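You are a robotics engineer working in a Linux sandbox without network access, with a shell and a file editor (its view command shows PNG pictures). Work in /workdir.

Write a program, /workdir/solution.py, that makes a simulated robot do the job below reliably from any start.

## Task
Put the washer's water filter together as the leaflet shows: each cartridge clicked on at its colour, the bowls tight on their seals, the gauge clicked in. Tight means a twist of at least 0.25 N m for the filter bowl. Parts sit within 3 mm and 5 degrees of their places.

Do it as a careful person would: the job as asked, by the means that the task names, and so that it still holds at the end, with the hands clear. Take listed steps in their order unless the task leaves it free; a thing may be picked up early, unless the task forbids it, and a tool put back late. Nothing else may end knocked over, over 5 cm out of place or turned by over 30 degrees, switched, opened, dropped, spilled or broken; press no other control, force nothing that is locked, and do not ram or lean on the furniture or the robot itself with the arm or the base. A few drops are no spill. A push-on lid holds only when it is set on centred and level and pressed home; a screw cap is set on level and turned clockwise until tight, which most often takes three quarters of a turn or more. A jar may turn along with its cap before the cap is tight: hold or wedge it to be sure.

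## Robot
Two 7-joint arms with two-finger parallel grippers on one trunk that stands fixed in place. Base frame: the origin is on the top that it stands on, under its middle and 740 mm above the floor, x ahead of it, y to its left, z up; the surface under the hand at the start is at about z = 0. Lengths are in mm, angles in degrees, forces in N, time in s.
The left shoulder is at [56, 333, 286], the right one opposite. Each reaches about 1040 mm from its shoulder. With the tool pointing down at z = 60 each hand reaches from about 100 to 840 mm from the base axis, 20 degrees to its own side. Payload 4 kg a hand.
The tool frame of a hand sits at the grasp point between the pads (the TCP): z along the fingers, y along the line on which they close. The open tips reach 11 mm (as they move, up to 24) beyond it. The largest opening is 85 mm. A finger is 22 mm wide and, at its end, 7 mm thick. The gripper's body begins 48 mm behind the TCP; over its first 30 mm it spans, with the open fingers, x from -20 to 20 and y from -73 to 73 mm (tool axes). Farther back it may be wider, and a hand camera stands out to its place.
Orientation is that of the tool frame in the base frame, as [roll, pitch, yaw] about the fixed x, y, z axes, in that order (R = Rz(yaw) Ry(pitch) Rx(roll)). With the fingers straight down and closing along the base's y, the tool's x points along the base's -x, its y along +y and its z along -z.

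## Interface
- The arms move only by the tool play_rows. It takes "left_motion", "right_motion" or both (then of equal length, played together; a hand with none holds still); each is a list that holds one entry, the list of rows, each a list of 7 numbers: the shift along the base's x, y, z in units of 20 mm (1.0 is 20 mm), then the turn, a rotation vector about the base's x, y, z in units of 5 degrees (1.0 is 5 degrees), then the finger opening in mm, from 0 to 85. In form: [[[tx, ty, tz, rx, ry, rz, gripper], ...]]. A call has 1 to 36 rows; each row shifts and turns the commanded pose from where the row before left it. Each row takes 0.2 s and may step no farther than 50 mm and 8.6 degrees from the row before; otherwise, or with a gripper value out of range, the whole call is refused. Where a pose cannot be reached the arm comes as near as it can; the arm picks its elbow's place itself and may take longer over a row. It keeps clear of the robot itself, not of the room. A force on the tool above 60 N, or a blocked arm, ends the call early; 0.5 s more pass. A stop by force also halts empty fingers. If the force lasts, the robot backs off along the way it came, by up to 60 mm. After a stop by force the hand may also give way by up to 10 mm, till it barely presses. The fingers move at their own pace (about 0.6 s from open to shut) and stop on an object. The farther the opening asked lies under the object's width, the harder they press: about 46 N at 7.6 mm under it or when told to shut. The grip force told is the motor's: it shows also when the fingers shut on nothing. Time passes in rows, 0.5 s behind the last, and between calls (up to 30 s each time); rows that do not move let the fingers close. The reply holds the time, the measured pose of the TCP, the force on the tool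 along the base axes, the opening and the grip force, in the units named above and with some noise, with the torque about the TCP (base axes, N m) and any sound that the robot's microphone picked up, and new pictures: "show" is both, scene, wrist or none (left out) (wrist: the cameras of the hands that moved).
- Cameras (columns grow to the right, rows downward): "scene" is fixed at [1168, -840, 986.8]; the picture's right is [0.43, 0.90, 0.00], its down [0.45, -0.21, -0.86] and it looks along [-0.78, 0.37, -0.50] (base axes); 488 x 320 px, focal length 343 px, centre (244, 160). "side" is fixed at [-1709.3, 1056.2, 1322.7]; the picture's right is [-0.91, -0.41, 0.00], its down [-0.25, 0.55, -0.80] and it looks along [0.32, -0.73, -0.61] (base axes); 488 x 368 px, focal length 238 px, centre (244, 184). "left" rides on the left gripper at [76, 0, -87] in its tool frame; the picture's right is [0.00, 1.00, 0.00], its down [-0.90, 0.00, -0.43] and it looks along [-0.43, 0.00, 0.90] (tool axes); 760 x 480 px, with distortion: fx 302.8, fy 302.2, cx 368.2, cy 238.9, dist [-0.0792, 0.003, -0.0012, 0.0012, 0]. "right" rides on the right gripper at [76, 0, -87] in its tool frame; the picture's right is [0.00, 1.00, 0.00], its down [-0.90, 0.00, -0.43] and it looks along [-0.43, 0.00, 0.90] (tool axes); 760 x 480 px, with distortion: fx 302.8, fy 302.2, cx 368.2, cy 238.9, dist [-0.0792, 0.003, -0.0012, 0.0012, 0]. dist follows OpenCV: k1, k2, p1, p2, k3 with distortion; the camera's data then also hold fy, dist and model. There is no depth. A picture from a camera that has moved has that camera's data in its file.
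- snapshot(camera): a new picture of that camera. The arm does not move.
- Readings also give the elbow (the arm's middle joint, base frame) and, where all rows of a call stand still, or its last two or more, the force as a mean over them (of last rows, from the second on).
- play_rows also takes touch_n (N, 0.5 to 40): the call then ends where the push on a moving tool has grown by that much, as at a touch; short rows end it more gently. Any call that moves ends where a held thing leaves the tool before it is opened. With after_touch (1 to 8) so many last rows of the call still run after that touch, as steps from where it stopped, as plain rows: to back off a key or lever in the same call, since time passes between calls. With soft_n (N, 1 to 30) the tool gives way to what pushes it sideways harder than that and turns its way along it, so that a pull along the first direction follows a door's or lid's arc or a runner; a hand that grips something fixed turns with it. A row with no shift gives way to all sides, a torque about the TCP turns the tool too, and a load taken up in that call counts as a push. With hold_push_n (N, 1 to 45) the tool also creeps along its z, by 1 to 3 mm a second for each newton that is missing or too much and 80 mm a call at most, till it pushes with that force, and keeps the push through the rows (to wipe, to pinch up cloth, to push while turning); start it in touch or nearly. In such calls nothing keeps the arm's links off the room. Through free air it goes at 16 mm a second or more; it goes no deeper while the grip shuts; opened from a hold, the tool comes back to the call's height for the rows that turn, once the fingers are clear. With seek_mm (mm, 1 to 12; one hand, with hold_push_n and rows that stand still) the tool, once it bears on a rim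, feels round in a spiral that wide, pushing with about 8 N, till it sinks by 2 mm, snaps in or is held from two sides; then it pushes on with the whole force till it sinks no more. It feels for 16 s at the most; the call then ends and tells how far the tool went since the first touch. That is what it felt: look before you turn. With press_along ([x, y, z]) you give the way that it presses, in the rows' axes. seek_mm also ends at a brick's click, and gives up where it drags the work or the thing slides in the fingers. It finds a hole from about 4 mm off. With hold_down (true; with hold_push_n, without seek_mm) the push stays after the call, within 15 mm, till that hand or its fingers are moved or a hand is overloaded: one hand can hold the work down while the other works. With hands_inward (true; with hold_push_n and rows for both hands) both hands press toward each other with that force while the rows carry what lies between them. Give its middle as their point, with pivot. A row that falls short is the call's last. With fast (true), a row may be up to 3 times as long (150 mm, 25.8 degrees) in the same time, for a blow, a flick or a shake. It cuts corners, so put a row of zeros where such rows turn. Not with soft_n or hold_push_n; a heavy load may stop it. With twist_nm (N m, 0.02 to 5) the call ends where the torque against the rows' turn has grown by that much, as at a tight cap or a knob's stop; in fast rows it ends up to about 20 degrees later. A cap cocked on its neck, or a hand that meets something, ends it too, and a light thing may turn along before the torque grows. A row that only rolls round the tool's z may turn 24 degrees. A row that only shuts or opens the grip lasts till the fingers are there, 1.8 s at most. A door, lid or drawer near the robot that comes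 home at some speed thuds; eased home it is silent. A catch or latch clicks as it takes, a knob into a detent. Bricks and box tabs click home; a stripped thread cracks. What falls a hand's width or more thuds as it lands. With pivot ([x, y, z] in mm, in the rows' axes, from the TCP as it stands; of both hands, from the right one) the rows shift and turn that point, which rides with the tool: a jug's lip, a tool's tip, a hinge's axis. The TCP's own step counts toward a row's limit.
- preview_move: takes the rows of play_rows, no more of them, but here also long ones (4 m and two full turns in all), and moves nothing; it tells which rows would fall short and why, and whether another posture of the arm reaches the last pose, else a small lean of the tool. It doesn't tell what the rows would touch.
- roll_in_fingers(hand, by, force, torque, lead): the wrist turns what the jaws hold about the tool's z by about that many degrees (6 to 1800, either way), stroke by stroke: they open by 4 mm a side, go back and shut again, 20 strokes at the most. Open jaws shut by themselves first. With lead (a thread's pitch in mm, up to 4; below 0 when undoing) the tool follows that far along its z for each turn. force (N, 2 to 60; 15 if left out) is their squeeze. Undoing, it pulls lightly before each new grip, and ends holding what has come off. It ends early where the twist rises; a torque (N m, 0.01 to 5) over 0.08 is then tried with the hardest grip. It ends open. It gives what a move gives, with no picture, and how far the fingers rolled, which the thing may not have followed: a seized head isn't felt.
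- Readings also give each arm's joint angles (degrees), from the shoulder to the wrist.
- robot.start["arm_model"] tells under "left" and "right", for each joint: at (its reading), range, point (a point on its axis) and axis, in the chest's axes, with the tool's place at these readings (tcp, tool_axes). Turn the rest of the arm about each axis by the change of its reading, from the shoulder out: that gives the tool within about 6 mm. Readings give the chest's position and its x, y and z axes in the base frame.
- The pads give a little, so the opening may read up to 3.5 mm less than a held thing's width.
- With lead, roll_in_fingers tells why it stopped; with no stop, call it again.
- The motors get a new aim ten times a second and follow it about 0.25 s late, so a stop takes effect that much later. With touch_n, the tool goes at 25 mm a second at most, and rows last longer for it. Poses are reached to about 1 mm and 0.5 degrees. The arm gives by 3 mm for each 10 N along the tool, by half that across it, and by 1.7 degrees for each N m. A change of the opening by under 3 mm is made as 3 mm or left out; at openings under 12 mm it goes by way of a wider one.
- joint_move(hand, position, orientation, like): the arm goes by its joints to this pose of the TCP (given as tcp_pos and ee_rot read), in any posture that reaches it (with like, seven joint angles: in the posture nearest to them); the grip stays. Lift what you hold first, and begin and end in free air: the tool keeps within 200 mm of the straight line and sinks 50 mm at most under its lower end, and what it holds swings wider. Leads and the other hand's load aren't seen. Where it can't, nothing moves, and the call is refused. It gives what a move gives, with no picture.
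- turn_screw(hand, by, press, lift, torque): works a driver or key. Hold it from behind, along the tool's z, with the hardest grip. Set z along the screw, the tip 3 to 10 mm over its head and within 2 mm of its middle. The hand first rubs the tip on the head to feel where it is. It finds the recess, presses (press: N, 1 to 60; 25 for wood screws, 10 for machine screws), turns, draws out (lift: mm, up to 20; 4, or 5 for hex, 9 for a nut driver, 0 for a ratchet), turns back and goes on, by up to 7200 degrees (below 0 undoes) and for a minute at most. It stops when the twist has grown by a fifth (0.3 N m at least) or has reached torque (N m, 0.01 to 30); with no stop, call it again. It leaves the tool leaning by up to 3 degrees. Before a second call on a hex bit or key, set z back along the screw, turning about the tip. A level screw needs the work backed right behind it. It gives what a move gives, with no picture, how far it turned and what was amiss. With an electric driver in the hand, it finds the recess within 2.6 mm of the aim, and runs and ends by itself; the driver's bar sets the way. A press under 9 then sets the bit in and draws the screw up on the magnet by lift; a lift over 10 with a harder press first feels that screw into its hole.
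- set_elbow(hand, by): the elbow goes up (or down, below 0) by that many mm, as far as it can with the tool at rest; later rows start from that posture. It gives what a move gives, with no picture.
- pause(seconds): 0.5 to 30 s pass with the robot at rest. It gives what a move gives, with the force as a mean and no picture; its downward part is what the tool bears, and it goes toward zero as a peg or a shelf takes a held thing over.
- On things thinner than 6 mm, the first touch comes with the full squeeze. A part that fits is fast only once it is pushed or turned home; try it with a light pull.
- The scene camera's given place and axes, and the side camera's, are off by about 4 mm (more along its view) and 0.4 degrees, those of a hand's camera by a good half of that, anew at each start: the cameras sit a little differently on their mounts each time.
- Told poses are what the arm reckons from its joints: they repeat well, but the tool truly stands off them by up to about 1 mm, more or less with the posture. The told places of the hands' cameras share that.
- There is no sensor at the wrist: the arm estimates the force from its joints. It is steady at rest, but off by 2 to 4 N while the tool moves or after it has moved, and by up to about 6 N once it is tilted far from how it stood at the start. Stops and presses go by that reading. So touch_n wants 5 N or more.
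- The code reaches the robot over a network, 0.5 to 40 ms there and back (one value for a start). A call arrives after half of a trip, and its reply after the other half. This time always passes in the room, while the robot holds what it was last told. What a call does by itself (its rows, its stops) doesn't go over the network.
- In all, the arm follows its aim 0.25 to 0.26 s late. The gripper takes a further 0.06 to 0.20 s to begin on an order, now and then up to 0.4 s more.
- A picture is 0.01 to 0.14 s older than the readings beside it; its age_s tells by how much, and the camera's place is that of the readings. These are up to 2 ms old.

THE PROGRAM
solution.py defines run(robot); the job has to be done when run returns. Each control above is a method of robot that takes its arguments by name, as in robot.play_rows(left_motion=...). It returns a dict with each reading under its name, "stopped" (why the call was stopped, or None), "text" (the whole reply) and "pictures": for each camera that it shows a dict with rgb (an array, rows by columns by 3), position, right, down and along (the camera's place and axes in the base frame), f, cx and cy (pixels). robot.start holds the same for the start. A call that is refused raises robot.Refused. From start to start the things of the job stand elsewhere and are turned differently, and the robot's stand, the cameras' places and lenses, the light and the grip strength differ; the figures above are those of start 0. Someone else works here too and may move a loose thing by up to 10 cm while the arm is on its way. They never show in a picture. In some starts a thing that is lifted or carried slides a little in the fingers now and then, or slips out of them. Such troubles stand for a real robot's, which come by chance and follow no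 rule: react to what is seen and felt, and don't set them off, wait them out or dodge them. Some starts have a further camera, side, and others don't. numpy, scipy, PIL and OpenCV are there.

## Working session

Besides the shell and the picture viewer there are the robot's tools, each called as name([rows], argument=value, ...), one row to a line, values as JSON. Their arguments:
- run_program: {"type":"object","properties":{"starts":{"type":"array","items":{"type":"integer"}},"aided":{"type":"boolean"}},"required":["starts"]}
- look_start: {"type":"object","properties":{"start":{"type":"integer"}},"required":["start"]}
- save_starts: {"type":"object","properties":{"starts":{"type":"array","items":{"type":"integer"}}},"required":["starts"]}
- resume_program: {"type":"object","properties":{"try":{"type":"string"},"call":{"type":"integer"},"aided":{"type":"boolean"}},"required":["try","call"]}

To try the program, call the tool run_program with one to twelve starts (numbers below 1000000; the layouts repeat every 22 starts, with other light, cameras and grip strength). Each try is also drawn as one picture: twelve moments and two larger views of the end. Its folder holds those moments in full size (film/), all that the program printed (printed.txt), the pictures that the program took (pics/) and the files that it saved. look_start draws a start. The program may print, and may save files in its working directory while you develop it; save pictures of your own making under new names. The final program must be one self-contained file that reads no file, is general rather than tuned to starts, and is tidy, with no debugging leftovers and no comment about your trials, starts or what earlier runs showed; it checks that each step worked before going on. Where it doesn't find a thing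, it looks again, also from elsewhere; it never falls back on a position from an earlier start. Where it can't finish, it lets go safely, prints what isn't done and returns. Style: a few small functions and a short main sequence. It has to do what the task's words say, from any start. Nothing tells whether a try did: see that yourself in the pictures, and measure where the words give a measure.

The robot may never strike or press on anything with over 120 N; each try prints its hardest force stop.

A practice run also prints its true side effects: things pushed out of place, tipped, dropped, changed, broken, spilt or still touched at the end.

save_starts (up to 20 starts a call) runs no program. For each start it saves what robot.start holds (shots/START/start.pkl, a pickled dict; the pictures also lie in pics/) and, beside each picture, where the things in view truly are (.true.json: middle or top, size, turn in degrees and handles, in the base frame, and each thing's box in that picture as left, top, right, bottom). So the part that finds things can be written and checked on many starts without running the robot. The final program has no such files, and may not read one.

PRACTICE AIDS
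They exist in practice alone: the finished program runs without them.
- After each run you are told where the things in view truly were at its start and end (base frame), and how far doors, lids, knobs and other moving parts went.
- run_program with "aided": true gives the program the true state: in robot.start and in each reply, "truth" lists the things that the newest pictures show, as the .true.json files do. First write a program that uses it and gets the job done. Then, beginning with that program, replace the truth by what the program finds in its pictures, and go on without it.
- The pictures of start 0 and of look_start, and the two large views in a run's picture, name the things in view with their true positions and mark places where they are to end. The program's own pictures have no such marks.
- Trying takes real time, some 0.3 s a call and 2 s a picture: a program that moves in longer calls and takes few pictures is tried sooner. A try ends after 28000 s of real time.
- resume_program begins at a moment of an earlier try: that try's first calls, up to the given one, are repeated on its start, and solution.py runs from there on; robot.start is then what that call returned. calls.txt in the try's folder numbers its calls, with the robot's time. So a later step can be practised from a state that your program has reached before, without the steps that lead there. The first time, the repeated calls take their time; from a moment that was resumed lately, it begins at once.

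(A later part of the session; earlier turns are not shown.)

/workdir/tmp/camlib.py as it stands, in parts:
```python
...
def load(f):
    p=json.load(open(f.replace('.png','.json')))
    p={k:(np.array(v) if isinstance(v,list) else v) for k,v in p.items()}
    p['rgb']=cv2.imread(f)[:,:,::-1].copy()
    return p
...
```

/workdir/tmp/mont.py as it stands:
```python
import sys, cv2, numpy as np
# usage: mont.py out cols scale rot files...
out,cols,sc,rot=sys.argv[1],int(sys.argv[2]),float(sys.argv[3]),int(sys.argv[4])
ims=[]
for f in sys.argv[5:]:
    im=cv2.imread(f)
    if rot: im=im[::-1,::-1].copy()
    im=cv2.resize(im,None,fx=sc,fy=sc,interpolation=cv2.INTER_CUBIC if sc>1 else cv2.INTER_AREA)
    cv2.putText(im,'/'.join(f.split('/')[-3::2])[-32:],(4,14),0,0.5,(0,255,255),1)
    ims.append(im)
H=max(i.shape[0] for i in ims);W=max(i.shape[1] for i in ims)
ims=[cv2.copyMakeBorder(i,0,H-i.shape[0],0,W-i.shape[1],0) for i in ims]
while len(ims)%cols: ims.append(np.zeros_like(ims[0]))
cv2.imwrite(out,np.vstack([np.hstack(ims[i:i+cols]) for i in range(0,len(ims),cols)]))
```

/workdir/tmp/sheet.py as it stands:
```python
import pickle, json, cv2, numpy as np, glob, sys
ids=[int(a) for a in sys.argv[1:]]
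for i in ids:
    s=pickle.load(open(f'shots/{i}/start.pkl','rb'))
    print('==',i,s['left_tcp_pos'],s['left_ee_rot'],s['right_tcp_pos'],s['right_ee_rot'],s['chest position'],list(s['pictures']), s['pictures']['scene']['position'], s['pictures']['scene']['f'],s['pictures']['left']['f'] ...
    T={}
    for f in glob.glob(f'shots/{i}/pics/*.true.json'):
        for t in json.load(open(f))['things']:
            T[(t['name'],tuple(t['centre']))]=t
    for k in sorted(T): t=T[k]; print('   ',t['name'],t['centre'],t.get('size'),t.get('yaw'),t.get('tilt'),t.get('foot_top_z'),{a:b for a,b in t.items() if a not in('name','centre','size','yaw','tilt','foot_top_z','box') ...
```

```bash
cd /workdir && cat solution.py | tail -30; python3 tmp/sheet.py 0 1 2 3 4 5 6 7 8 9 10 | cut -c1-220
```

```text
    row=[float(x) for x in list(d/n/20)+list(v/n/5)+[w]]
    return log(tag+' '+str(np.round(p,1)),h,S['robot'].play_rows(**{h+'_motion':[[row]*n+[[0]*6+[w]]*still]},**k))
def stay(h,n=3,w=None,tag='stay',**k):
    if w is None: w=S.get(h+'w',85)
    S[h+'w']=w
    return log(tag,h,S['robot'].play_rows(**{h+'_motion':[[[0]*6+[w]]*n]},**k))
def snap(h):
    r=S['robot'].snapshot(camera=h); return r
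def begin(robot):
    S['robot']=robot; S['r']=robot.start
def tr(r,n): print('TRUTH',[(t['name'],t['centre'],t['tilt'],t['yaw']) for t in r['truth'] if n in t['name'] ])
def run(robot):
    begin(robot); S['rightw']=85
    N=lambda k,y=0: np.array([275.6,3.8])+rz(-12.2)[:2,:2]@[85*k,y]
    go('right',[300,-100,300]); go('right',[450,-350,330],rz(90)@DOWN); go('right',[500,-450,330],rz(0)@DOWN)
    go('left',[380,200,300],rz(-120)@DOWN)
    go('left',[300,-100,250],rz(-240)@DOWN)
    R=rz(-282)@DOWN
    go('left',[196,-313,200],rz(-240)@DOWN,w=60)
    go('left',[196,-313,100]); snap('left')
    go('left',[196,-313,41],step=10,still=1); snap('left')
    stay('left',4,w=0); snap('left')
    go('left',d=[0,0,130],step=15); tr(snap('left'),'gauge')
    go('left',[*N(-.5,-75),170],R)
    go('left',[*(N(-.5,-75)+[1.5,0]),70],step=10,still=2); tr(snap('left'),'gauge')
    stay('left',3,hold_push_n=20,seek_mm=5); tr(snap('left'),'gauge')
    stay('left',8,hold_push_n=45); tr(snap('left'),'gauge')
    stay('left',3,w=60)
    go('left',d=[0,0,120]); tr(snap('left'),'gauge')
    stay('left',3)
== 0 [428.2, 334.5, 255.3] [180.0, -0.1, -179.9] [451.8, -86.0, 321.2] [-180.0, 0.0, -180.0] [-0.0, -0.0, 285.8] ['scene', 'right', 'left', 'side'] [1168.  -840.   986.8] 342.8 302.8 (480, 760, 3) (320, 488, 3)
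    carbon cartridge [395.0, 331.0, 16.0] [32.0, 32.0, 78.0] 86.0 90 [-2.0, 34.0] {}
    filter bowl [228.0, -399.0, 35.0] [54.0, 54.0, 90.0] -113.0 90 [8.0, 62.0] {}
    filter bowl [302.0, -308.0, 35.0] [54.0, 54.0, 90.0] 163.0 90 [8.0, 62.0] {}
    filter bowl [314.0, -429.0, 35.0] [54.0, 54.0, 90.0] 26.0 90 [8.0, 62.0] {}
    filter head [197.0, -90.0, 30.0] [276.0, 140.0, 60.0] -55.0 0 [0.0, 60.0] {}
    filter leaflet [562.0, 5.0, 133.0] [420.0, 193.0, 265.0] -92.0 0 [0.0, 265.0] {}
    pressure gauge [210.0, -285.0, 25.0] [38.0, 38.0, 33.0] 88.0 0 [8.0, 41.0] {}
    resin cartridge [343.0, 122.0, 47.0] [32.0, 32.0, 78.0] -91.0 0 [8.0, 86.0] {}
    seal board [298.0, 191.0, 9.0] [210.0, 180.0, 17.0] -91.0 0 [0.0, 17.0] {}
    seal ring [253.0, 119.0, 19.0] [55.0, 55.0, 4.0] -91.0 0 [17.0, 21.0] {}
    seal ring [253.0, 191.0, 19.0] [55.0, 55.0, 4.0] -91.0 0 [17.0, 21.0] {}
    seal ring [254.0, 263.0, 19.0] [55.0, 55.0, 4.0] -91.0 0 [17.0, 21.0] {}
    sediment cartridge [377.0, 186.0, 24.0] [32.0, 32.0, 78.0] 144.0 90 [3.0, 46.0] {}
== 1 [436.9, 142.4, 288.7] [180.0, 0.0, 180.0] [416.0, -196.3, 360.1] [180.0, 0.0, 180.0] [-0.0, -0.1, 285.8] ['scene', 'right', 'left', 'side'] [  826.8 -1148.2   574.9] 232.6 302.8 (480, 760, 3) (320, 488, 3)
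    carbon cartridge [391.0, 214.0, 16.0] [32.0, 32.0, 78.0] -80.0 90 [0.0, 32.0] {}
    filter bowl [189.0, -472.0, 32.0] [54.0, 54.0, 90.0] 123.0 83 [-7.0, 71.0] {}
    filter bowl [405.0, -488.0, 32.0] [54.0, 54.0, 90.0] 34.0 98 [-9.0, 73.0] {}
    filter bowl [427.0, -353.0, 27.0] [54.0, 54.0, 90.0] 10.0 90 [-9.0, 64.0] {}
    filter head [205.0, -132.0, 30.0] [276.0, 140.0, 60.0] 12.0 0 [0.0, 60.0] {}
    filter leaflet [559.0, -134.0, 133.0] [420.0, 193.0, 265.0] -92.0 0 [0.0, 265.0] {}
    pressure gauge [196.0, -355.0, 17.0] [38.0, 38.0, 33.0] -173.0 0 [0.0, 33.0] {}
    resin cartridge [328.0, 64.0, 47.0] [32.0, 32.0, 78.0] -88.0 0 [8.0, 86.0] {}
    seal board [280.0, 130.0, 9.0] [210.0, 180.0, 17.0] -88.0 0 [0.0, 17.0] {}
    seal ring [233.0, 200.0, 19.0] [55.0, 55.0, 4.0] -88.0 0 [17.0, 21.0] {}
    seal ring [235.0, 128.0, 19.0] [55.0, 55.0, 4.0] -88.0 0 [17.0, 21.0] {}
    seal ring [238.0, 56.0, 19.0] [55.0, 55.0, 4.0] -88.0 0 [17.0, 21.0] {}
    sediment cartridge [304.0, 127.0, 24.0] [32.0, 32.0, 78.0] 107.0 90 [8.0, 40.0] {}
== 2 [394.9, 373.9, 310.9] [-180.0, 0.1, 179.9] [369.2, -72.4, 350.5] [-179.9, -0.1, 180.0] [0.2, -0.0, 285.7] ['scene', 'right', 'left', 'side'] [  612.6 -1703.7  1162.5] 304.7 302.8 (480, 760, 3) (320, 488, 3)
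    carbon cartridge [442.0, 250.0, 16.0] [32.0, 32.0, 78.0] 134.0 90 [-3.0, 35.0] {}
    filter bowl [209.0, -394.0, 35.0] [54.0, 54.0, 90.0] 98.0 90 [8.0, 62.0] {}
    filter bowl [342.0, -410.0, 35.0] [54.0, 54.0, 90.0] -58.0 90 [8.0, 62.0] {}
    filter bowl [380.0, -329.0, 35.0] [54.0, 54.0, 90.0] 99.0 90 [8.0, 62.0] {}
    filter head [230.0, -39.0, 30.0] [276.0, 140.0, 60.0] -52.0 0 [0.0, 60.0] {}
    filter leaflet [573.0, -9.0, 133.0] [420.0, 193.0, 265.0] -86.0 0 [0.0, 265.0] {}
    pressure gauge [223.0, -287.0, 25.0] [38.0, 38.0, 33.0] 21.0 0 [8.0, 41.0] {}
    resin cartridge [357.0, 176.0, 24.0] [32.0, 32.0, 78.0] -150.0 90 [7.0, 42.0] {}
    seal board [284.0, 246.0, 9.0] [210.0, 180.0, 17.0] -87.0 0 [0.0, 17.0] {}
    seal ring [235.0, 316.0, 19.0] [55.0, 55.0, 4.0] -87.0 0 [17.0, 21.0] {}
    seal ring [239.0, 244.0, 19.0] [55.0, 55.0, 4.0] -87.0 0 [17.0, 21.0] {}
    seal ring [242.0, 172.0, 19.0] [55.0, 55.0, 4.0] -87.0 0 [17.0, 21.0] {}
    sediment cartridge [454.0, 204.0, 16.0] [32.0, 32.0, 78.0] 149.0 90 [-4.0, 36.0] {}
== 3 [530.4, 485.5, 268.8] [180.0, 0.0, -179.9] [374.1, -44.1, 298.9] [179.9, 0.1, 180.0] [-0.1, -0.0, 285.7] ['scene', 'right', 'left', 'side'] [ 728.1 -285.4 1356.6] 243.8 302.8 (480, 760, 3) (320, 488, 3)
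    bowl board [311.0, -308.0, 11.0] [200.0, 180.0, 22.0] -105.0 0 [0.0, 22.0] {}
    carbon cartridge [375.0, 330.0, 24.0] [32.0, 32.0, 78.0] 49.0 90 [5.0, 43.0] {}
    filter bowl [255.0, -344.0, 53.0] [54.0, 54.0, 90.0] -105.0 0 [8.0, 98.0] {}
    filter bowl [343.0, -397.0, 35.0] [54.0, 54.0, 90.0] -176.0 90 [8.0, 62.0] {}
    filter bowl [368.0, -272.0, 53.0] [54.0, 54.0, 90.0] -105.0 0 [8.0, 98.0] {}
    filter head [269.0, -25.0, 30.0] [276.0, 140.0, 60.0] -13.0 0 [0.0, 60.0] {}
    filter leaflet [554.0, 33.0, 133.0] [420.0, 193.0, 265.0] -93.0 0 [0.0, 265.0] {}
    pressure gauge [196.0, -313.0, 17.0] [38.0, 38.0, 33.0] 78.0 0 [0.0, 33.0] {}
    resin cartridge [373.0, 136.0, 21.0] [32.0, 32.0, 78.0] -158.0 83 [-7.0, 48.0] {}
    seal board [307.0, 264.0, 9.0] [210.0, 180.0, 17.0] -86.0 0 [0.0, 17.0] {}
    seal ring [257.0, 332.0, 19.0] [55.0, 55.0, 4.0] -86.0 0 [17.0, 21.0] {}
    seal ring [262.0, 260.0, 19.0] [55.0, 55.0, 4.0] -86.0 0 [17.0, 21.0] {}
    seal ring [268.0, 188.0, 19.0] [55.0, 55.0, 4.0] -86.0 0 [17.0, 21.0] {}
    sediment cartridge [352.0, 267.0, 47.0] [32.0, 32.0, 78.0] -86.0 0 [8.0, 86.0] {}
== 4 [419.9, 346.7, 349.7] [-180.0, 0.1, -179.9] [376.7, -8.3, 333.5] [180.0, 0.1, -180.0] [-0.1, 0.0, 285.7] ['scene', 'right', 'left', 'side'] [  771.5 -1234.8   603.4] 241.6 302.8 (480, 760, 3) (320, 488, 3)
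    carbon cartridge [396.0, 314.0, 24.0] [32.0, 32.0, 78.0] 79.0 90 [8.0, 40.0] {}
    filter bowl [204.0, -359.0, 35.0] [54.0, 54.0, 90.0] 33.0 90 [8.0, 62.0] {}
    filter bowl [376.0, -236.0, 35.0] [54.0, 54.0, 90.0] 54.0 90 [8.0, 62.0] {}
    filter bowl [416.0, -342.0, 27.0] [54.0, 54.0, 90.0] -7.0 90 [-2.0, 57.0] {}
    filter head [260.0, -1.0, 30.0] [276.0, 140.0, 60.0] -27.0 0 [0.0, 60.0] {}
    filter leaflet [576.0, -19.0, 133.0] [420.0, 193.0, 265.0] -91.0 0 [0.0, 265.0] {}
    pressure gauge [235.0, -228.0, 25.0] [38.0, 38.0, 33.0] 25.0 0 [8.0, 41.0] {}
    resin cartridge [313.0, 176.0, 24.0] [32.0, 32.0, 78.0] 97.0 90 [8.0, 41.0] {}
    seal board [301.0, 261.0, 9.0] [210.0, 180.0, 17.0] -98.0 0 [0.0, 17.0] {}
    seal ring [246.0, 196.0, 19.0] [55.0, 55.0, 4.0] -98.0 0 [17.0, 21.0] {}
    seal ring [257.0, 267.0, 19.0] [55.0, 55.0, 4.0] -98.0 0 [17.0, 21.0] {}
    seal ring [267.0, 338.0, 19.0] [55.0, 55.0, 4.0] -98.0 0 [17.0, 21.0] {}
    sediment cartridge [468.0, 192.0, 16.0] [32.0, 32.0, 78.0] 161.0 90 [-2.0, 35.0] {}
== 5 [532.0, 446.3, 262.6] [180.0, 0.0, 180.0] [498.9, -335.0, 262.4] [-180.0, 0.0, 180.0] [-0.1, -0.0, 285.8] ['scene', 'right', 'left', 'side'] [  471.5 -1821.8  1400.6] 324.3 302.8 (480, 760, 3) (320, 488, 3)
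    blue shorts [539.0, -399.0, 33.0] None None None None {'corners': [[446.0, -325.0, 34.0], [501.0, -549.0, 2.0], [620.0, -523.0, 3.0], [593.0, -294.0, 1.0]], 'top_z': 115.0, 'own_corners': [[493.0, -389.0, 1.0], [502.
    bowl board [276.0, -295.0, 11.0] [200.0, 180.0, 22.0] -89.0 0 [0.0, 22.0] {}
    carbon cartridge [349.0, 332.0, 24.0] [32.0, 32.0, 78.0] 157.0 91 [5.0, 44.0] {}
    filter bowl [144.0, -324.0, 27.0] [54.0, 54.0, 90.0] -179.0 90 [-4.0, 58.0] {}
    filter bowl [341.0, -377.0, 35.0] [54.0, 54.0, 90.0] 16.0 90 [8.0, 62.0] {}
    filter bowl [365.0, -276.0, 35.0] [54.0, 54.0, 90.0] -98.0 90 [8.0, 62.0] {}
    filter head [272.0, -81.0, 30.0] [276.0, 140.0, 60.0] -11.0 0 [0.0, 60.0] {}
    filter leaflet [570.0, -50.0, 133.0] [420.0, 193.0, 265.0] -85.0 0 [0.0, 265.0] {}
    pressure gauge [261.0, -257.0, 25.0] [38.0, 38.0, 33.0] -176.0 0 [8.0, 41.0] {}
    resin cartridge [367.0, 172.0, 24.0] [32.0, 32.0, 78.0] 108.0 90 [2.0, 47.0] {}
    seal board [287.0, 242.0, 9.0] [210.0, 180.0, 17.0] -87.0 0 [0.0, 17.0] {}
    seal ring [238.0, 311.0, 19.0] [55.0, 55.0, 4.0] -87.0 0 [17.0, 21.0] {}
    seal ring [242.0, 239.0, 19.0] [55.0, 55.0, 4.0] -87.0 0 [17.0, 21.0] {}
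    seal ring [247.0, 167.0, 19.0] [55.0, 55.0, 4.0] -87.0 0 [17.0, 21.0] {}
    sediment cartridge [332.0, 244.0, 47.0] [32.0, 32.0, 78.0] -87.0 0 [8.0, 86.0] {}
== 6 [455.2, 297.2, 313.4] [-179.9, 0.1, -179.9] [371.9, -55.6, 305.5] [180.0, 0.1, 180.0] [-0.0, 0.1, 285.8] ['scene', 'right', 'left', 'side'] [-95.    1.9 806.1] 236.2 302.8 (480, 760, 3) (320, 488, 3)
    bowl board [286.0, -359.0, 11.0] [200.0, 180.0, 22.0] -87.0 0 [0.0, 22.0] {}
    carbon cartridge [360.0, 284.0, 24.0] [32.0, 32.0, 78.0] -88.0 91 [1.0, 47.0] {}
    filter bowl [248.0, -381.0, 35.0] [54.0, 54.0, 90.0] -6.0 90 [-1.0, 72.0] {}
    filter bowl [329.0, -376.0, 35.0] [54.0, 54.0, 90.0] 134.0 90 [-3.0, 74.0] {}
    filter bowl [434.0, -315.0, 27.0] [54.0, 54.0, 90.0] -31.0 90 [-11.0, 66.0] {}
    filter head [194.0, -82.0, 30.0] [276.0, 140.0, 60.0] 84.0 0 [0.0, 60.0] {}
    filter leaflet [574.0, -19.0, 133.0] [420.0, 193.0, 265.0] -87.0 0 [0.0, 265.0] {}
    pressure gauge [253.0, -279.0, 25.0] [38.0, 38.0, 33.0] -81.0 0 [8.0, 41.0] {}
    resin cartridge [348.0, 94.0, 24.0] [32.0, 32.0, 78.0] 54.0 90 [5.0, 43.0] {}
    seal board [285.0, 195.0, 9.0] [210.0, 180.0, 17.0] -90.0 0 [0.0, 17.0] {}
    seal ring [240.0, 123.0, 19.0] [55.0, 55.0, 4.0] -90.0 0 [17.0, 21.0] {}
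    seal ring [240.0, 195.0, 19.0] [55.0, 55.0, 4.0] -90.0 0 [17.0, 21.0] {}
    seal ring [240.0, 267.0, 19.0] [55.0, 55.0, 4.0] -90.0 0 [17.0, 21.0] {}
    sediment cartridge [432.0, 148.0, 16.0] [32.0, 32.0, 78.0] 144.0 90 [-5.0, 37.0] {}
== 7 [465.6, 280.4, 262.4] [180.0, 0.0, -180.0] [375.0, -31.1, 354.4] [-180.0, 0.0, 180.0] [-0.1, 0.0, 286.0] ['scene', 'right', 'left', 'side'] [1084.6 -213.7 1241.1] 297.7 302.8 (480, 760, 3) (320, 488, 3)
    carbon cartridge [492.0, 209.0, 16.0] [32.0, 32.0, 78.0] -29.0 90 [-7.0, 39.0] {}
    filter bowl [204.0, -416.0, 34.0] [54.0, 54.0, 90.0] 38.0 90 [1.0, 68.0] {}
    filter bowl [280.0, -351.0, 35.0] [54.0, 54.0, 90.0] 98.0 90 [-1.0, 72.0] {}
    filter bowl [410.0, -377.0, 27.0] [54.0, 54.0, 90.0] -21.0 90 [-5.0, 60.0] {}
    filter head [233.0, -38.0, 30.0] [276.0, 140.0, 60.0] 27.0 0 [0.0, 60.0] {}
    filter leaflet [548.0, -53.0, 133.0] [420.0, 193.0, 265.0] -92.0 0 [0.0, 265.0] {}
    pressure gauge [202.0, -345.0, 25.0] [38.0, 38.0, 33.0] 25.0 0 [8.0, 41.0] {}
    resin cartridge [423.0, 105.0, 16.0] [32.0, 32.0, 78.0] 142.0 90 [-3.0, 35.0] {}
    seal board [280.0, 236.0, 9.0] [210.0, 180.0, 17.0] -91.0 0 [0.0, 17.0] {}
    seal ring [234.0, 164.0, 19.0] [55.0, 55.0, 4.0] -91.0 0 [17.0, 21.0] {}
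    seal ring [235.0, 236.0, 19.0] [55.0, 55.0, 4.0] -91.0 0 [17.0, 21.0] {}
    seal ring [235.0, 308.0, 19.0] [55.0, 55.0, 4.0] -91.0 0 [17.0, 21.0] {}
    sediment cartridge [305.0, 225.0, 24.0] [32.0, 32.0, 78.0] 59.0 90 [8.0, 40.0] {}
== 8 [438.0, 596.5, 282.7] [180.0, 0.1, -180.0] [375.7, 18.4, 261.5] [-180.0, 0.0, -180.0] [0.1, -0.1, 285.7] ['scene', 'right', 'left', 'side'] [  709.4 -1218.6   771.9] 251.3 302.8 (480, 760, 3) (320, 488, 3)
    bowl board [285.0, -265.0, 11.0] [200.0, 180.0, 22.0] -90.0 0 [0.0, 22.0] {}
    carbon cartridge [363.0, 401.0, 24.0] [32.0, 32.0, 78.0] 171.0 90 [8.0, 40.0] {}
    filter bowl [240.0, -315.0, 53.0] [54.0, 54.0, 90.0] -90.0 0 [8.0, 98.0] {}
    filter bowl [313.0, -216.0, 35.0] [54.0, 54.0, 90.0] 47.0 90 [-3.0, 74.0] {}
    filter bowl [396.0, -275.0, 32.0] [54.0, 54.0, 90.0] -41.0 97 [-8.0, 71.0] {}
    filter head [273.0, 84.0, 30.0] [276.0, 140.0, 60.0] 0.0 0 [0.0, 60.0] {}
    filter leaflet [546.0, 15.0, 133.0] [420.0, 193.0, 265.0] -84.0 0 [0.0, 265.0] {}
    iron [140.0, 820.0, 215.0] [280.0, 115.0, 151.0] 70.0 0 [139.0, 291.0] {'handles': [[143.0, 829.0, 268.0]]}
    pressure gauge [170.0, -216.0, 19.0] [38.0, 38.0, 33.0] -90.0 90 [-8.0, 45.0] {}
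    resin cartridge [403.0, 230.0, 16.0] [32.0, 32.0, 78.0] -12.0 90 [-5.0, 38.0] {}
    seal board [281.0, 313.0, 9.0] [210.0, 180.0, 17.0] -95.0 0 [0.0, 17.0] {}
    seal ring [230.0, 245.0, 19.0] [55.0, 55.0, 4.0] -95.0 0 [17.0, 21.0] {}
    seal ring [236.0, 317.0, 19.0] [55.0, 55.0, 4.0] -95.0 0 [17.0, 21.0] {}
    seal ring [242.0, 389.0, 19.0] [55.0, 55.0, 4.0] -95.0 0 [17.0, 21.0] {}
    sediment cartridge [326.0, 279.0, 24.0] [32.0, 32.0, 78.0] 100.0 90 [8.0, 40.0] {}
== 9 [442.1, 126.7, 308.6] [180.0, 0.1, 179.9] [478.1, -259.4, 303.7] [179.9, 0.1, -180.0] [-0.0, -0.1, 285.8] ['scene', 'right', 'left', 'side'] [  862.5 -1574.6   989. ] 312.3 302.8 (480, 760, 3) (320, 488, 3)
    blue shorts [539.0, -499.0, 33.0] None None None None {'corners': [[446.0, -425.0, 34.0], [502.0, -648.0, 2.0], [620.0, -622.0, 3.0], [593.0, -393.0, 1.0]], 'top_z': 115.0, 'own_corners': [[493.0, -489.0, 1.0], [502.
    bowl board [323.0, -435.0, 11.0] [200.0, 180.0, 22.0] -90.0 0 [0.0, 22.0] {}
    carbon cartridge [394.0, 236.0, 16.0] [32.0, 32.0, 78.0] 91.0 90 [0.0, 32.0] {}
    filter bowl [216.0, -511.0, 33.0] [54.0, 54.0, 90.0] -150.0 83 [0.0, 66.0] {}
    filter bowl [307.0, -357.0, 35.0] [54.0, 54.0, 90.0] 10.0 90 [8.0, 62.0] {}
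    filter bowl [372.0, -515.0, 35.0] [54.0, 54.0, 90.0] 36.0 90 [8.0, 62.0] {}
    filter head [210.0, -131.0, 30.0] [276.0, 140.0, 60.0] -17.0 0 [0.0, 60.0] {}
    filter leaflet [582.0, -163.0, 133.0] [420.0, 193.0, 265.0] -89.0 0 [0.0, 265.0] {}
    pressure gauge [216.0, -358.0, 17.0] [38.0, 38.0, 33.0] 80.0 0 [0.0, 33.0] {}
    resin cartridge [311.0, 49.0, 24.0] [32.0, 32.0, 78.0] 79.0 90 [4.0, 44.0] {}
    seal board [285.0, 145.0, 9.0] [210.0, 180.0, 17.0] -90.0 0 [0.0, 17.0] {}
    seal ring [240.0, 73.0, 19.0] [55.0, 55.0, 4.0] -90.0 0 [17.0, 21.0] {}
    seal ring [240.0, 145.0, 19.0] [55.0, 55.0, 4.0] -90.0 0 [17.0, 21.0] {}
    seal ring [240.0, 217.0, 19.0] [55.0, 55.0, 4.0] -90.0 0 [17.0, 21.0] {}
    sediment cartridge [395.0, 113.0, 21.0] [32.0, 32.0, 78.0] 58.0 97 [-5.0, 46.0] {}
== 10 [441.6, 315.6, 335.7] [179.8, 0.0, -179.9] [457.6, -47.2, 252.8] [179.9, 0.0, -179.9] [0.1, -0.0, 285.6] ['scene', 'right', 'left', 'side'] [  523.8 -1676.8   454.8] 251.7 302.8 (480, 760, 3) (320, 488, 3)
    blue shorts [539.0, -399.0, 33.0] None None None None {'corners': [[449.0, -327.0, 33.0], [502.0, -548.0, 2.0], [620.0, -523.0, 3.0], [593.0, -293.0, 1.0]], 'top_z': 115.0, 'own_corners': [[493.0, -389.0, 1.0], [502.
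    bowl board [271.0, -329.0, 11.0] [200.0, 180.0, 22.0] -85.0 0 [0.0, 22.0] {}
    carbon cartridge [357.0, 313.0, 47.0] [32.0, 32.0, 78.0] -103.0 0 [8.0, 86.0] {}
    filter bowl [231.0, -383.0, 53.0] [54.0, 54.0, 90.0] -85.0 0 [8.0, 98.0] {}
    filter bowl [321.0, -353.0, 35.0] [54.0, 54.0, 90.0] -172.0 90 [1.0, 69.0] {}
    filter bowl [437.0, -276.0, 27.0] [54.0, 54.0, 90.0] -18.0 90 [-8.0, 63.0] {}
    filter head [222.0, -48.0, 30.0] [276.0, 140.0, 60.0] -7.0 0 [0.0, 60.0] {}
    filter leaflet [549.0, 57.0, 133.0] [420.0, 193.0, 265.0] -88.0 0 [0.0, 265.0] {}
    pressure gauge [182.0, -247.0, 25.0] [38.0, 38.0, 33.0] -32.0 0 [8.0, 41.0] {}
    resin cartridge [394.0, 136.0, 16.0] [32.0, 32.0, 78.0] 55.0 90 [0.0, 32.0] {}
    seal board [297.0, 257.0, 9.0] [210.0, 180.0, 17.0] -103.0 0 [0.0, 17.0] {}
    seal ring [237.0, 198.0, 19.0] [55.0, 55.0, 4.0] -103.0 0 [17.0, 21.0] {}
    seal ring [253.0, 268.0, 19.0] [55.0, 55.0, 4.0] -103.0 0 [17.0, 21.0] {}
    seal ring [270.0, 338.0, 19.0] [55.0, 55.0, 4.0] -103.0 0 [17.0, 21.0] {}
    sediment cartridge [435.0, 231.0, 16.0] [32.0, 32.0, 78.0] -178.0 90 [-5.0, 38.0] {}
```

View /workdir/start0/pics/000_scene.png

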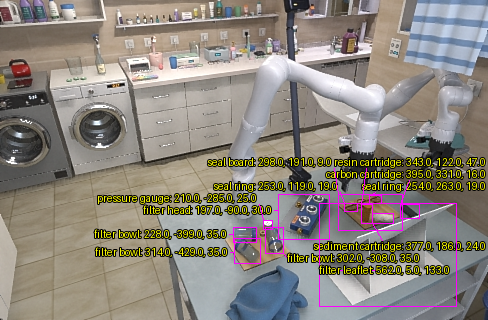

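View /workdir/tmp/scenes.png

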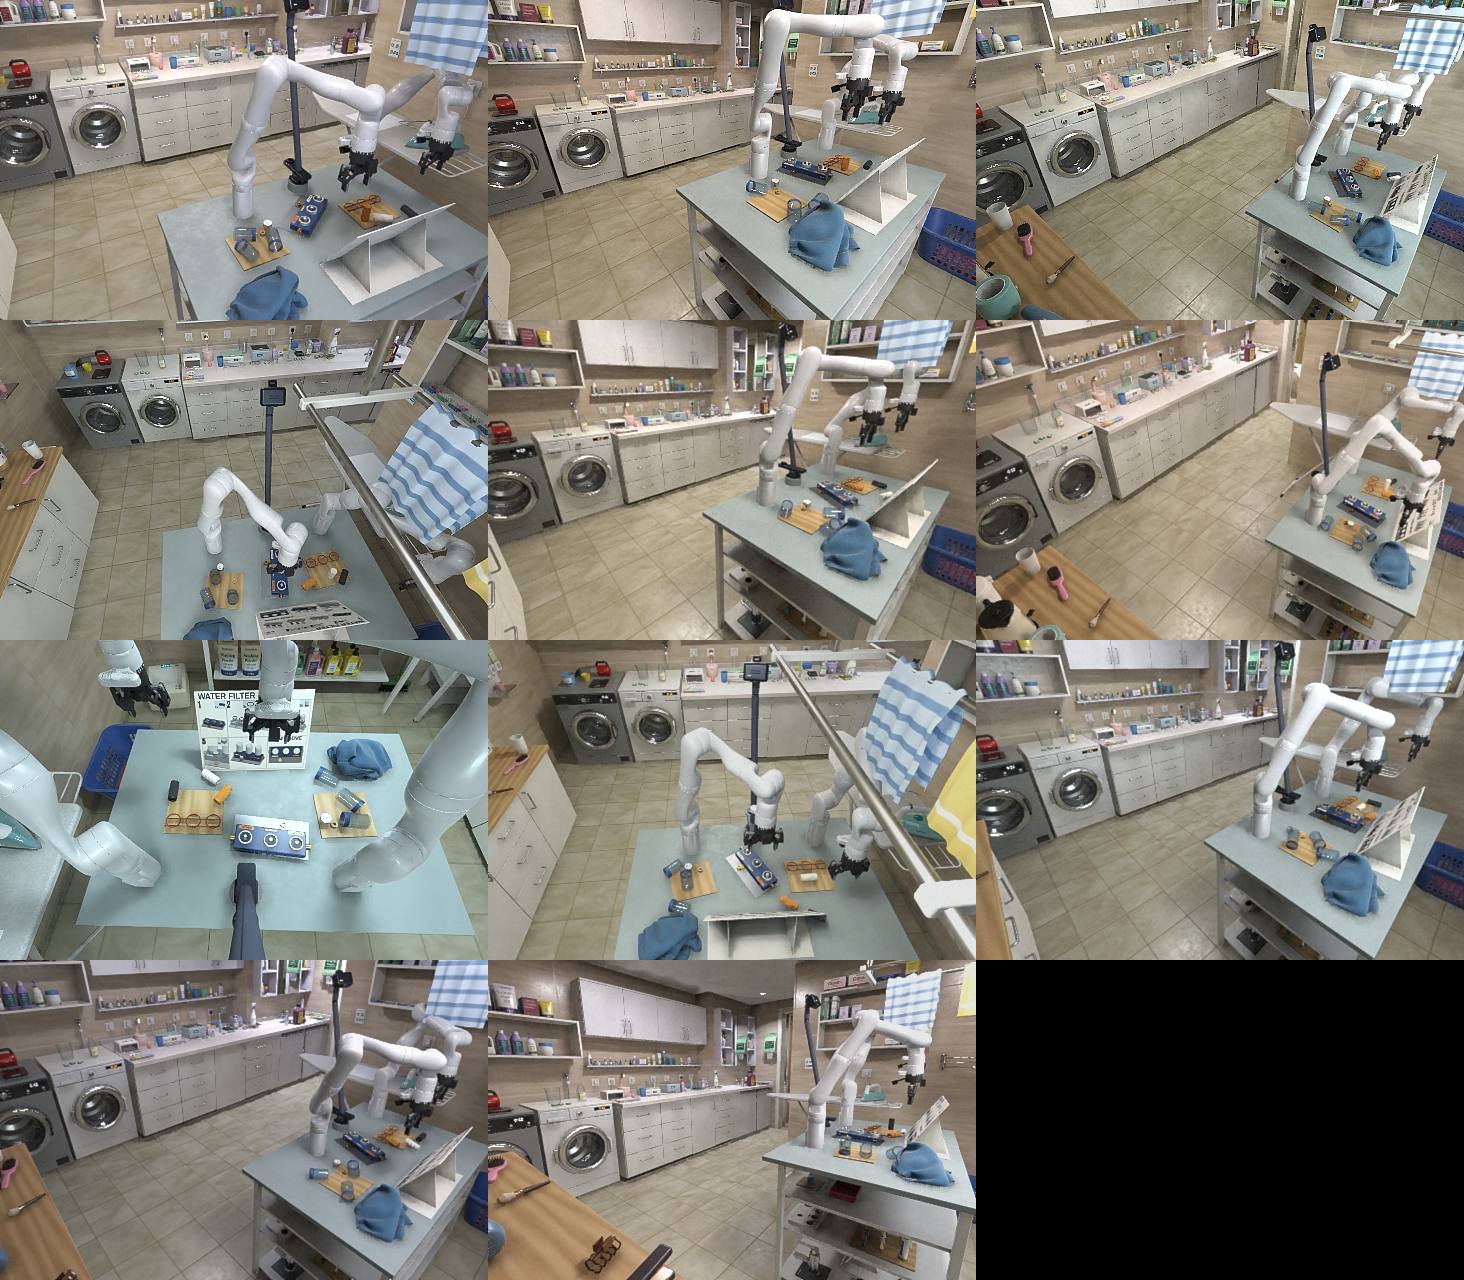

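```bash
cd /workdir && ls runs/002_start0/pics/*.png runs/003_start3/pics/*.png runs/009_start25/pics/*.png | tr '\n' ' '; python3 tmp/mont.py tmp/a.png 2 1 1 runs/003_start3/pics/003_right.png runs/003_start3/pics/008_right.png shots/6/pics/000_left.png shots/9/pics/000_right.png shots/10/pics/000_left.png shots/5/pics/000_right.png
```

```text
runs/002_start0/pics/000_left.png runs/002_start0/pics/000_right.png runs/002_start0/pics/000_scene.png runs/002_start0/pics/000_side.png runs/002_start0/pics/003_right.png runs/002_start0/pics/006_right.png runs/002_start0/pics/008_right.png runs/002_start0/pics/010_right.png runs/002_start0/pics/012_right.png runs/002_start0/pics/014_right.png runs/002_start0/pics/017_right.png runs/002_start0/pics/019_right.png runs/002_start0/pics/021_right.png runs/002_start0/pics/024_right.png runs/002_start0/pics/026_right.png runs/002_start0/pics/028_right.png runs/002_start0/pics/032_left.png runs/002_start0/pics/034_left.png runs/002_start0/pics/036_left.png runs/003_start3/pics/000_left.png runs/003_start3/pics/000_right.png runs/003_start3/pics/000_scene.png runs/003_start3/pics/000_side.png runs/003_start3/pics/003_right.png runs/003_start3/pics/006_right.png runs/003_start3/pics/008_right.png runs/003_start3/pics/010_right.png runs/003_start3/pics/012_right.png runs/003_start3/pics/016_right.png runs/003_start3/pics/018_right.png runs/003_start3/pics/021_right.png runs/003_start3/pics/026_left.png runs/003_start3/pics/029_left.png runs/003_start3/pics/031_left.png runs/003_start3/pics/033_left.png runs/003_start3/pics/036_left.png runs/003_start3/pics/039_left.png runs/003_start3/pics/042_left.png runs/009_start25/pics/097_right.png runs/009_start25/pics/100_right.png runs/009_start25/pics/106_right.png runs/009_start25/pics/108_right.png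 runs/009_start25/pics/115_right.png runs/009_start25/pics/117_right.png runs/009_start25/pics/121_right.png runs/009_start25/pics/125_right.png runs/009_start25/pics/128_right.png runs/009_start25/pics/131_right.png runs/009_start25/pics/135_right.png 
```

View /workdir/tmp/a.png

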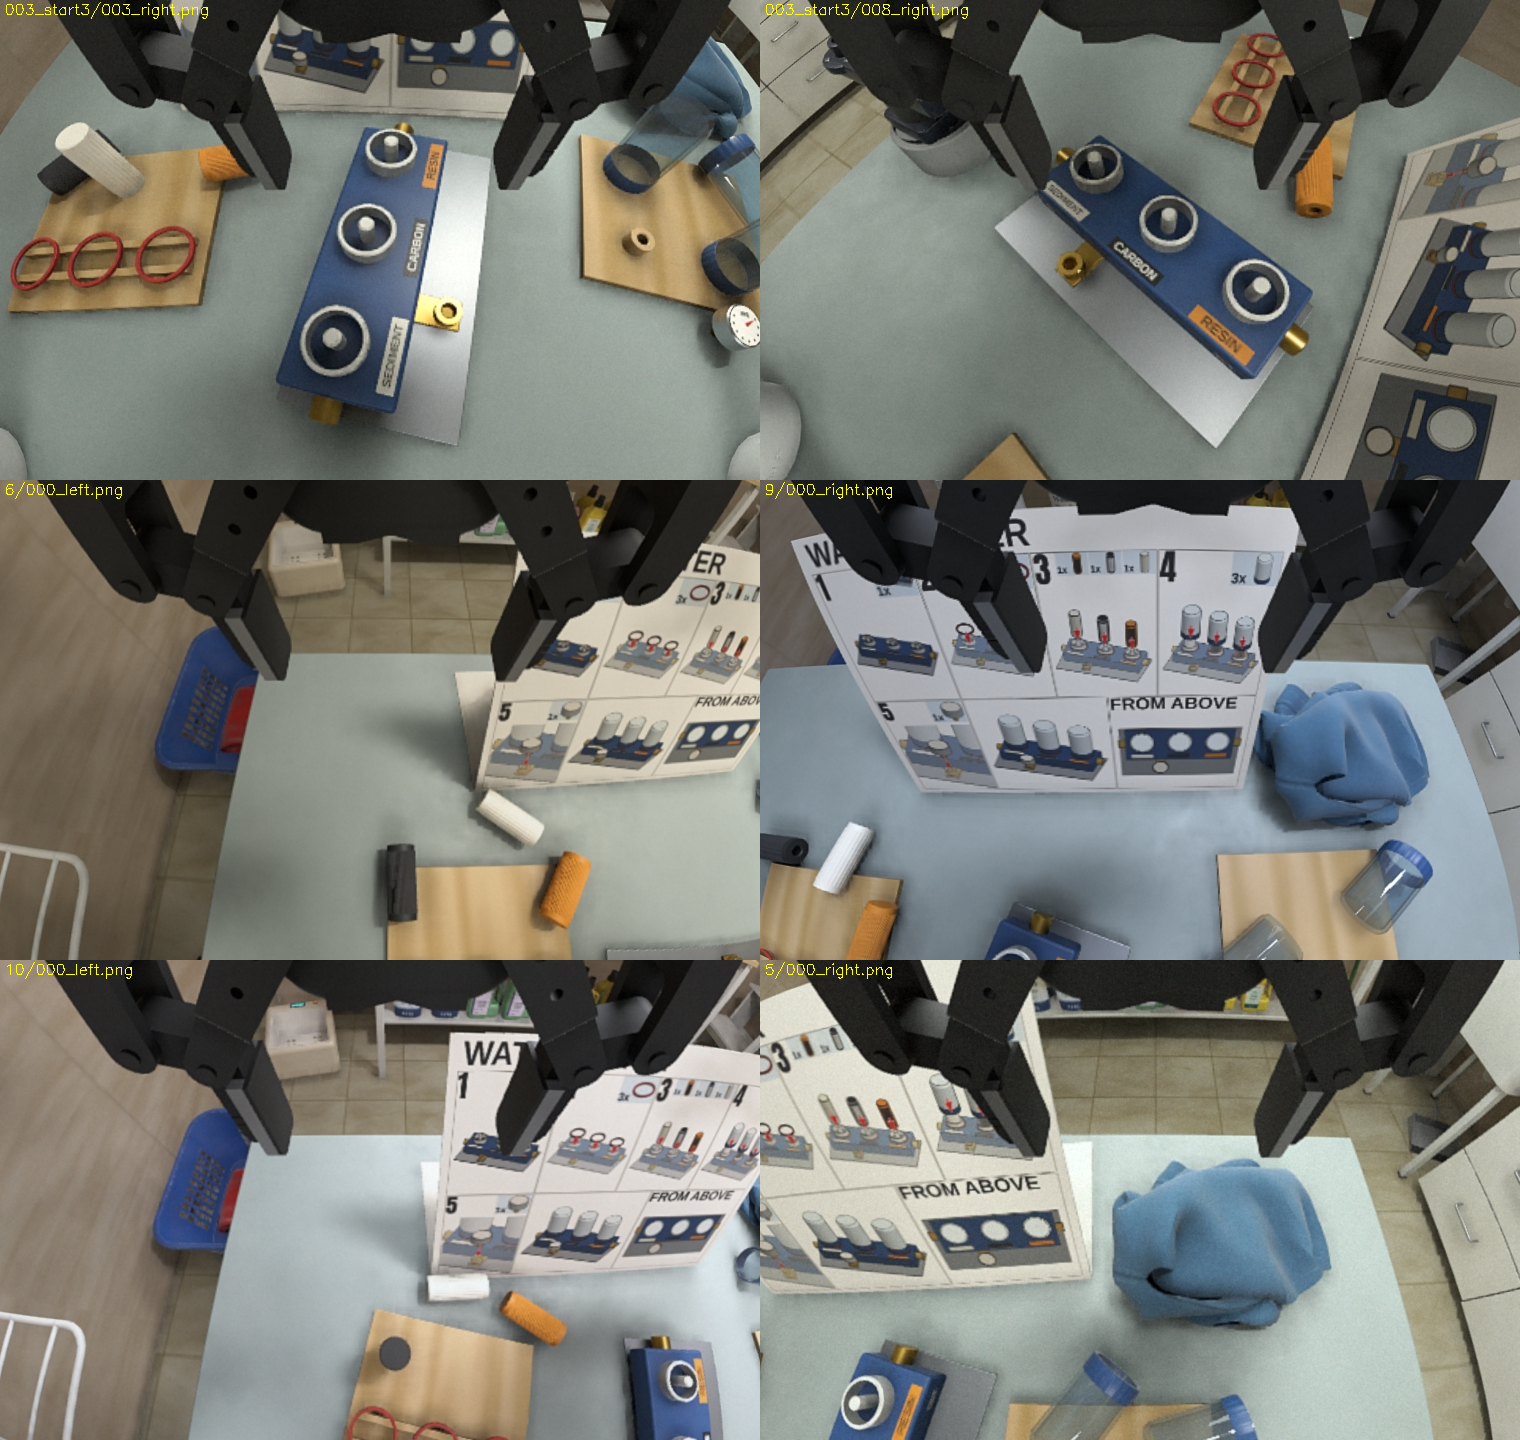

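```bash
cd /workdir && cat > tmp/t2.py <<'E'
import pickle,numpy as np,cv2,itertools
ims=[]
for i in (8,3,7,1):
    s=pickle.load(open(f'shots/{i}/start.pkl','rb')); print(i,s['left_elbow'],s['right_elbow'])
    for c in ('scene','side'):
        p=s['pictures'][c]; k=1.55; im=cv2.resize(p['rgb'][:,:,::-1],None,fx=k,fy=k,interpolation=cv2.INTER_CUBIC)
        A=np.array([p['right'],p['down'],p['along']])
        def pr(X):
            c=(np.array(X)-p['position'])@A.T; return tuple((k*(p['f']*c[:2]/c[2]+[p['cx'],p['cy']])).astype(int))
        R=np.array([[-260, -760, 0], [760, 680, 860]])
        for a in itertools.product((0,1),repeat=3):
            for j in range(3):
                if not a[j]:
                    b=list(a);b[j]=1
                    cv2.line(im,pr(R[a,range(3)]),pr(R[b,range(3)]),(0,0,255) if a[1] else (0,255,0),1)
        ims.append(cv2.resize(im,(756,500)))
cv2.imwrite('tmp/a.png',np.vstack([np.hstack(ims[i:i+2]) for i in (0,2,4)]))
E
python3 tmp/t2.py
```

```text
8 [210.0, 395.1, 673.1] [179.7, -207.0, 669.8]
3 [288.0, 294.0, 637.0] [162.0, -263.0, 687.9]
7 [189.0, 379.9, 682.9] [151.8, -252.1, 689.0]
1 [194.0, 322.8, 685.0] [187.0, -411.9, 679.1]
```

View /workdir/tmp/a.png

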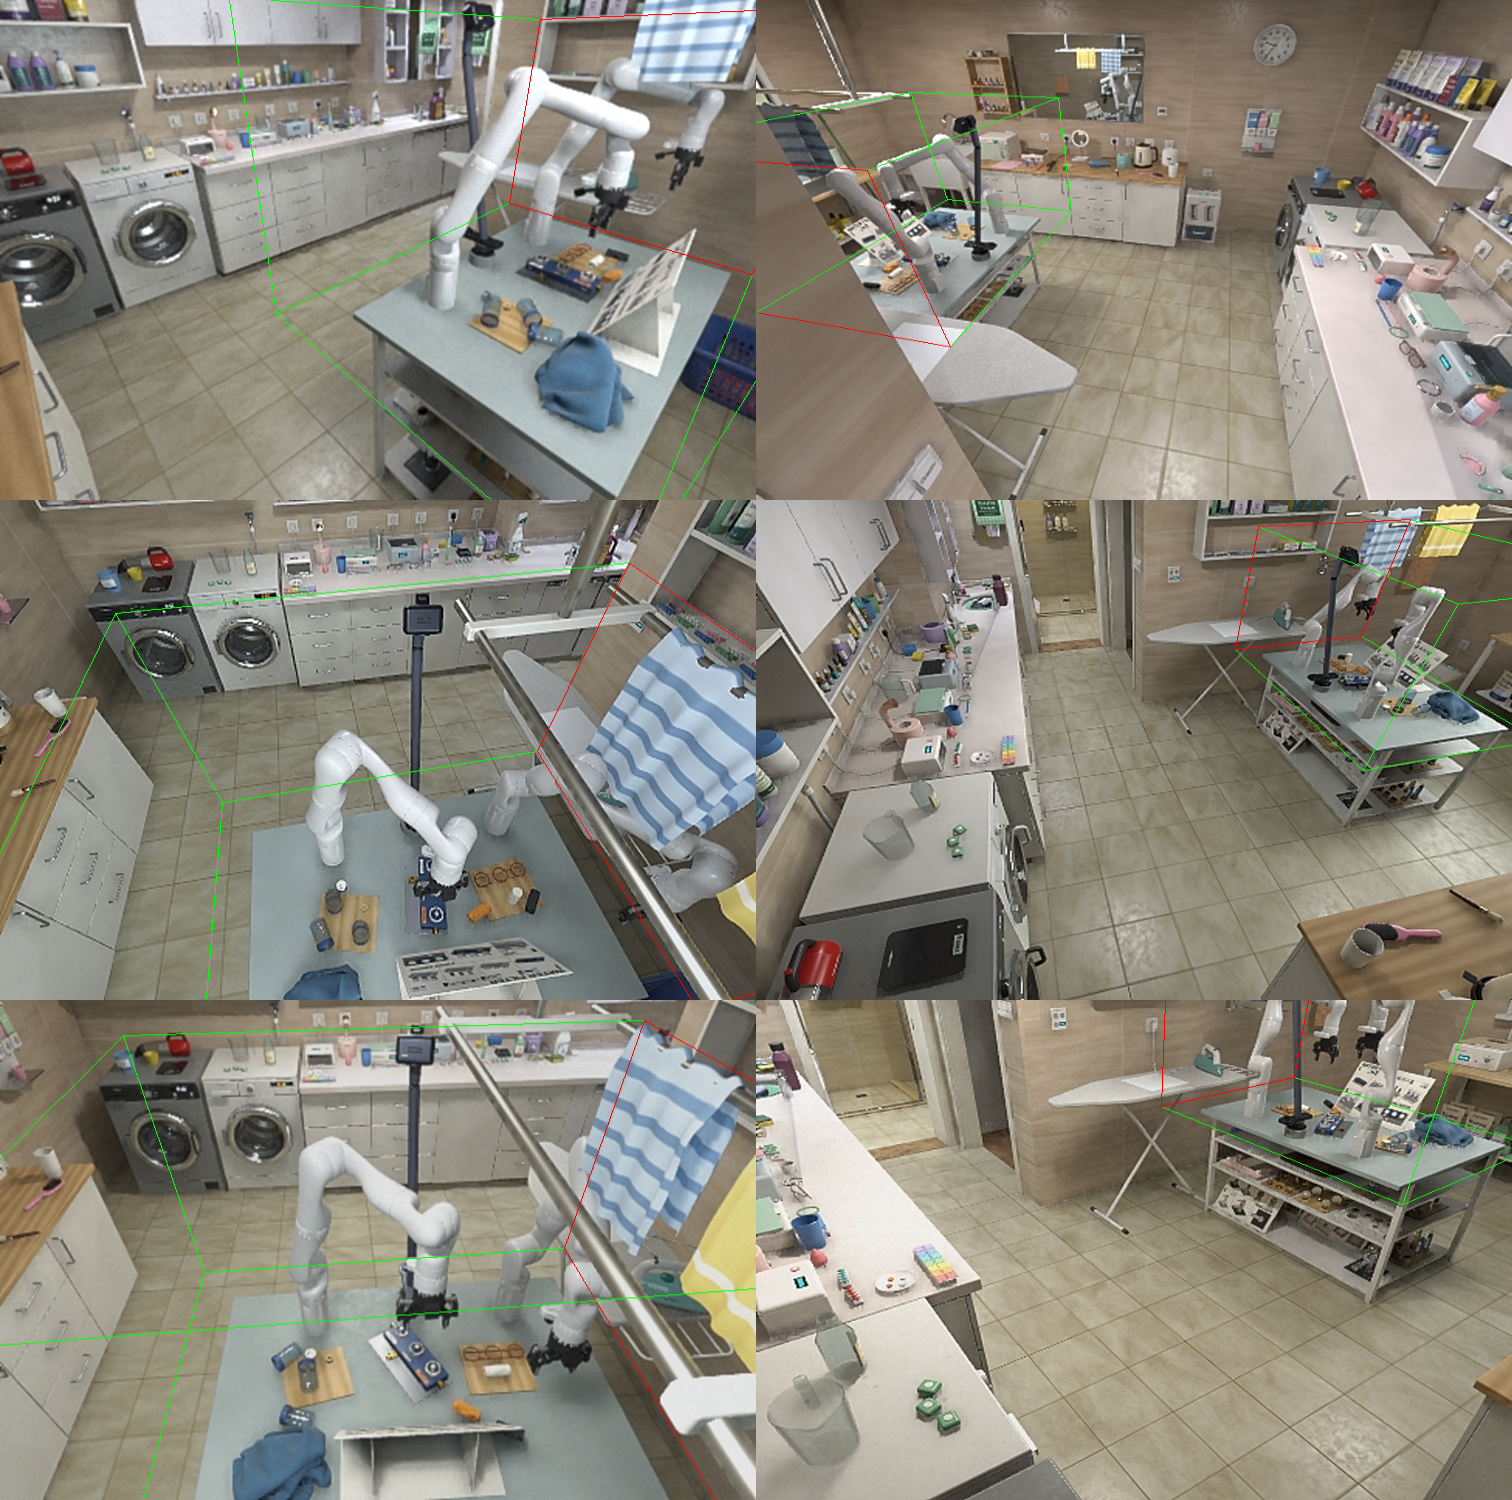

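```bash
cd /workdir && cat > tmp/t2.py <<'E'
import pickle,numpy as np,cv2,itertools
ims=[]
for i,c,b in ((3,'scene',(338,60,488,260)),(3,'side',(380,0,488,100)),(8,'scene',(380,0,488,100)),(7,'scene',(338,0,488,200)),(0,'scene',(380,0,488,100)),(2,'scene',(380,0,488,100))):
    s=pickle.load(open(f'shots/{i}/start.pkl','rb')); p=s['pictures'][c]
    k=500/(b[3]-b[1]); im=cv2.resize(p['rgb'][b[1]:b[3],b[0]:b[2],::-1],None,fx=k,fy=k,interpolation=cv2.INTER_CUBIC)
    for x in range(0,488,20):
        for y in range(0,368,20):
            q=(int((x-b[0]+.5)*k),int((y-b[1]+.5)*k)); cv2.circle(im,q,2,(0,0,255),-1)
            if x%40==0 and y%40==0: cv2.putText(im,f'{x},{y}',q,0,.4,(0,0,255),1)
    ims.append(cv2.copyMakeBorder(im,0,0,0,540-im.shape[1],0))
cv2.imwrite('tmp/a.png',np.vstack([np.hstack(ims[i:i+3]) for i in (0,3)]))
E
python3 tmp/t2.py
```

```text
(no output)
```

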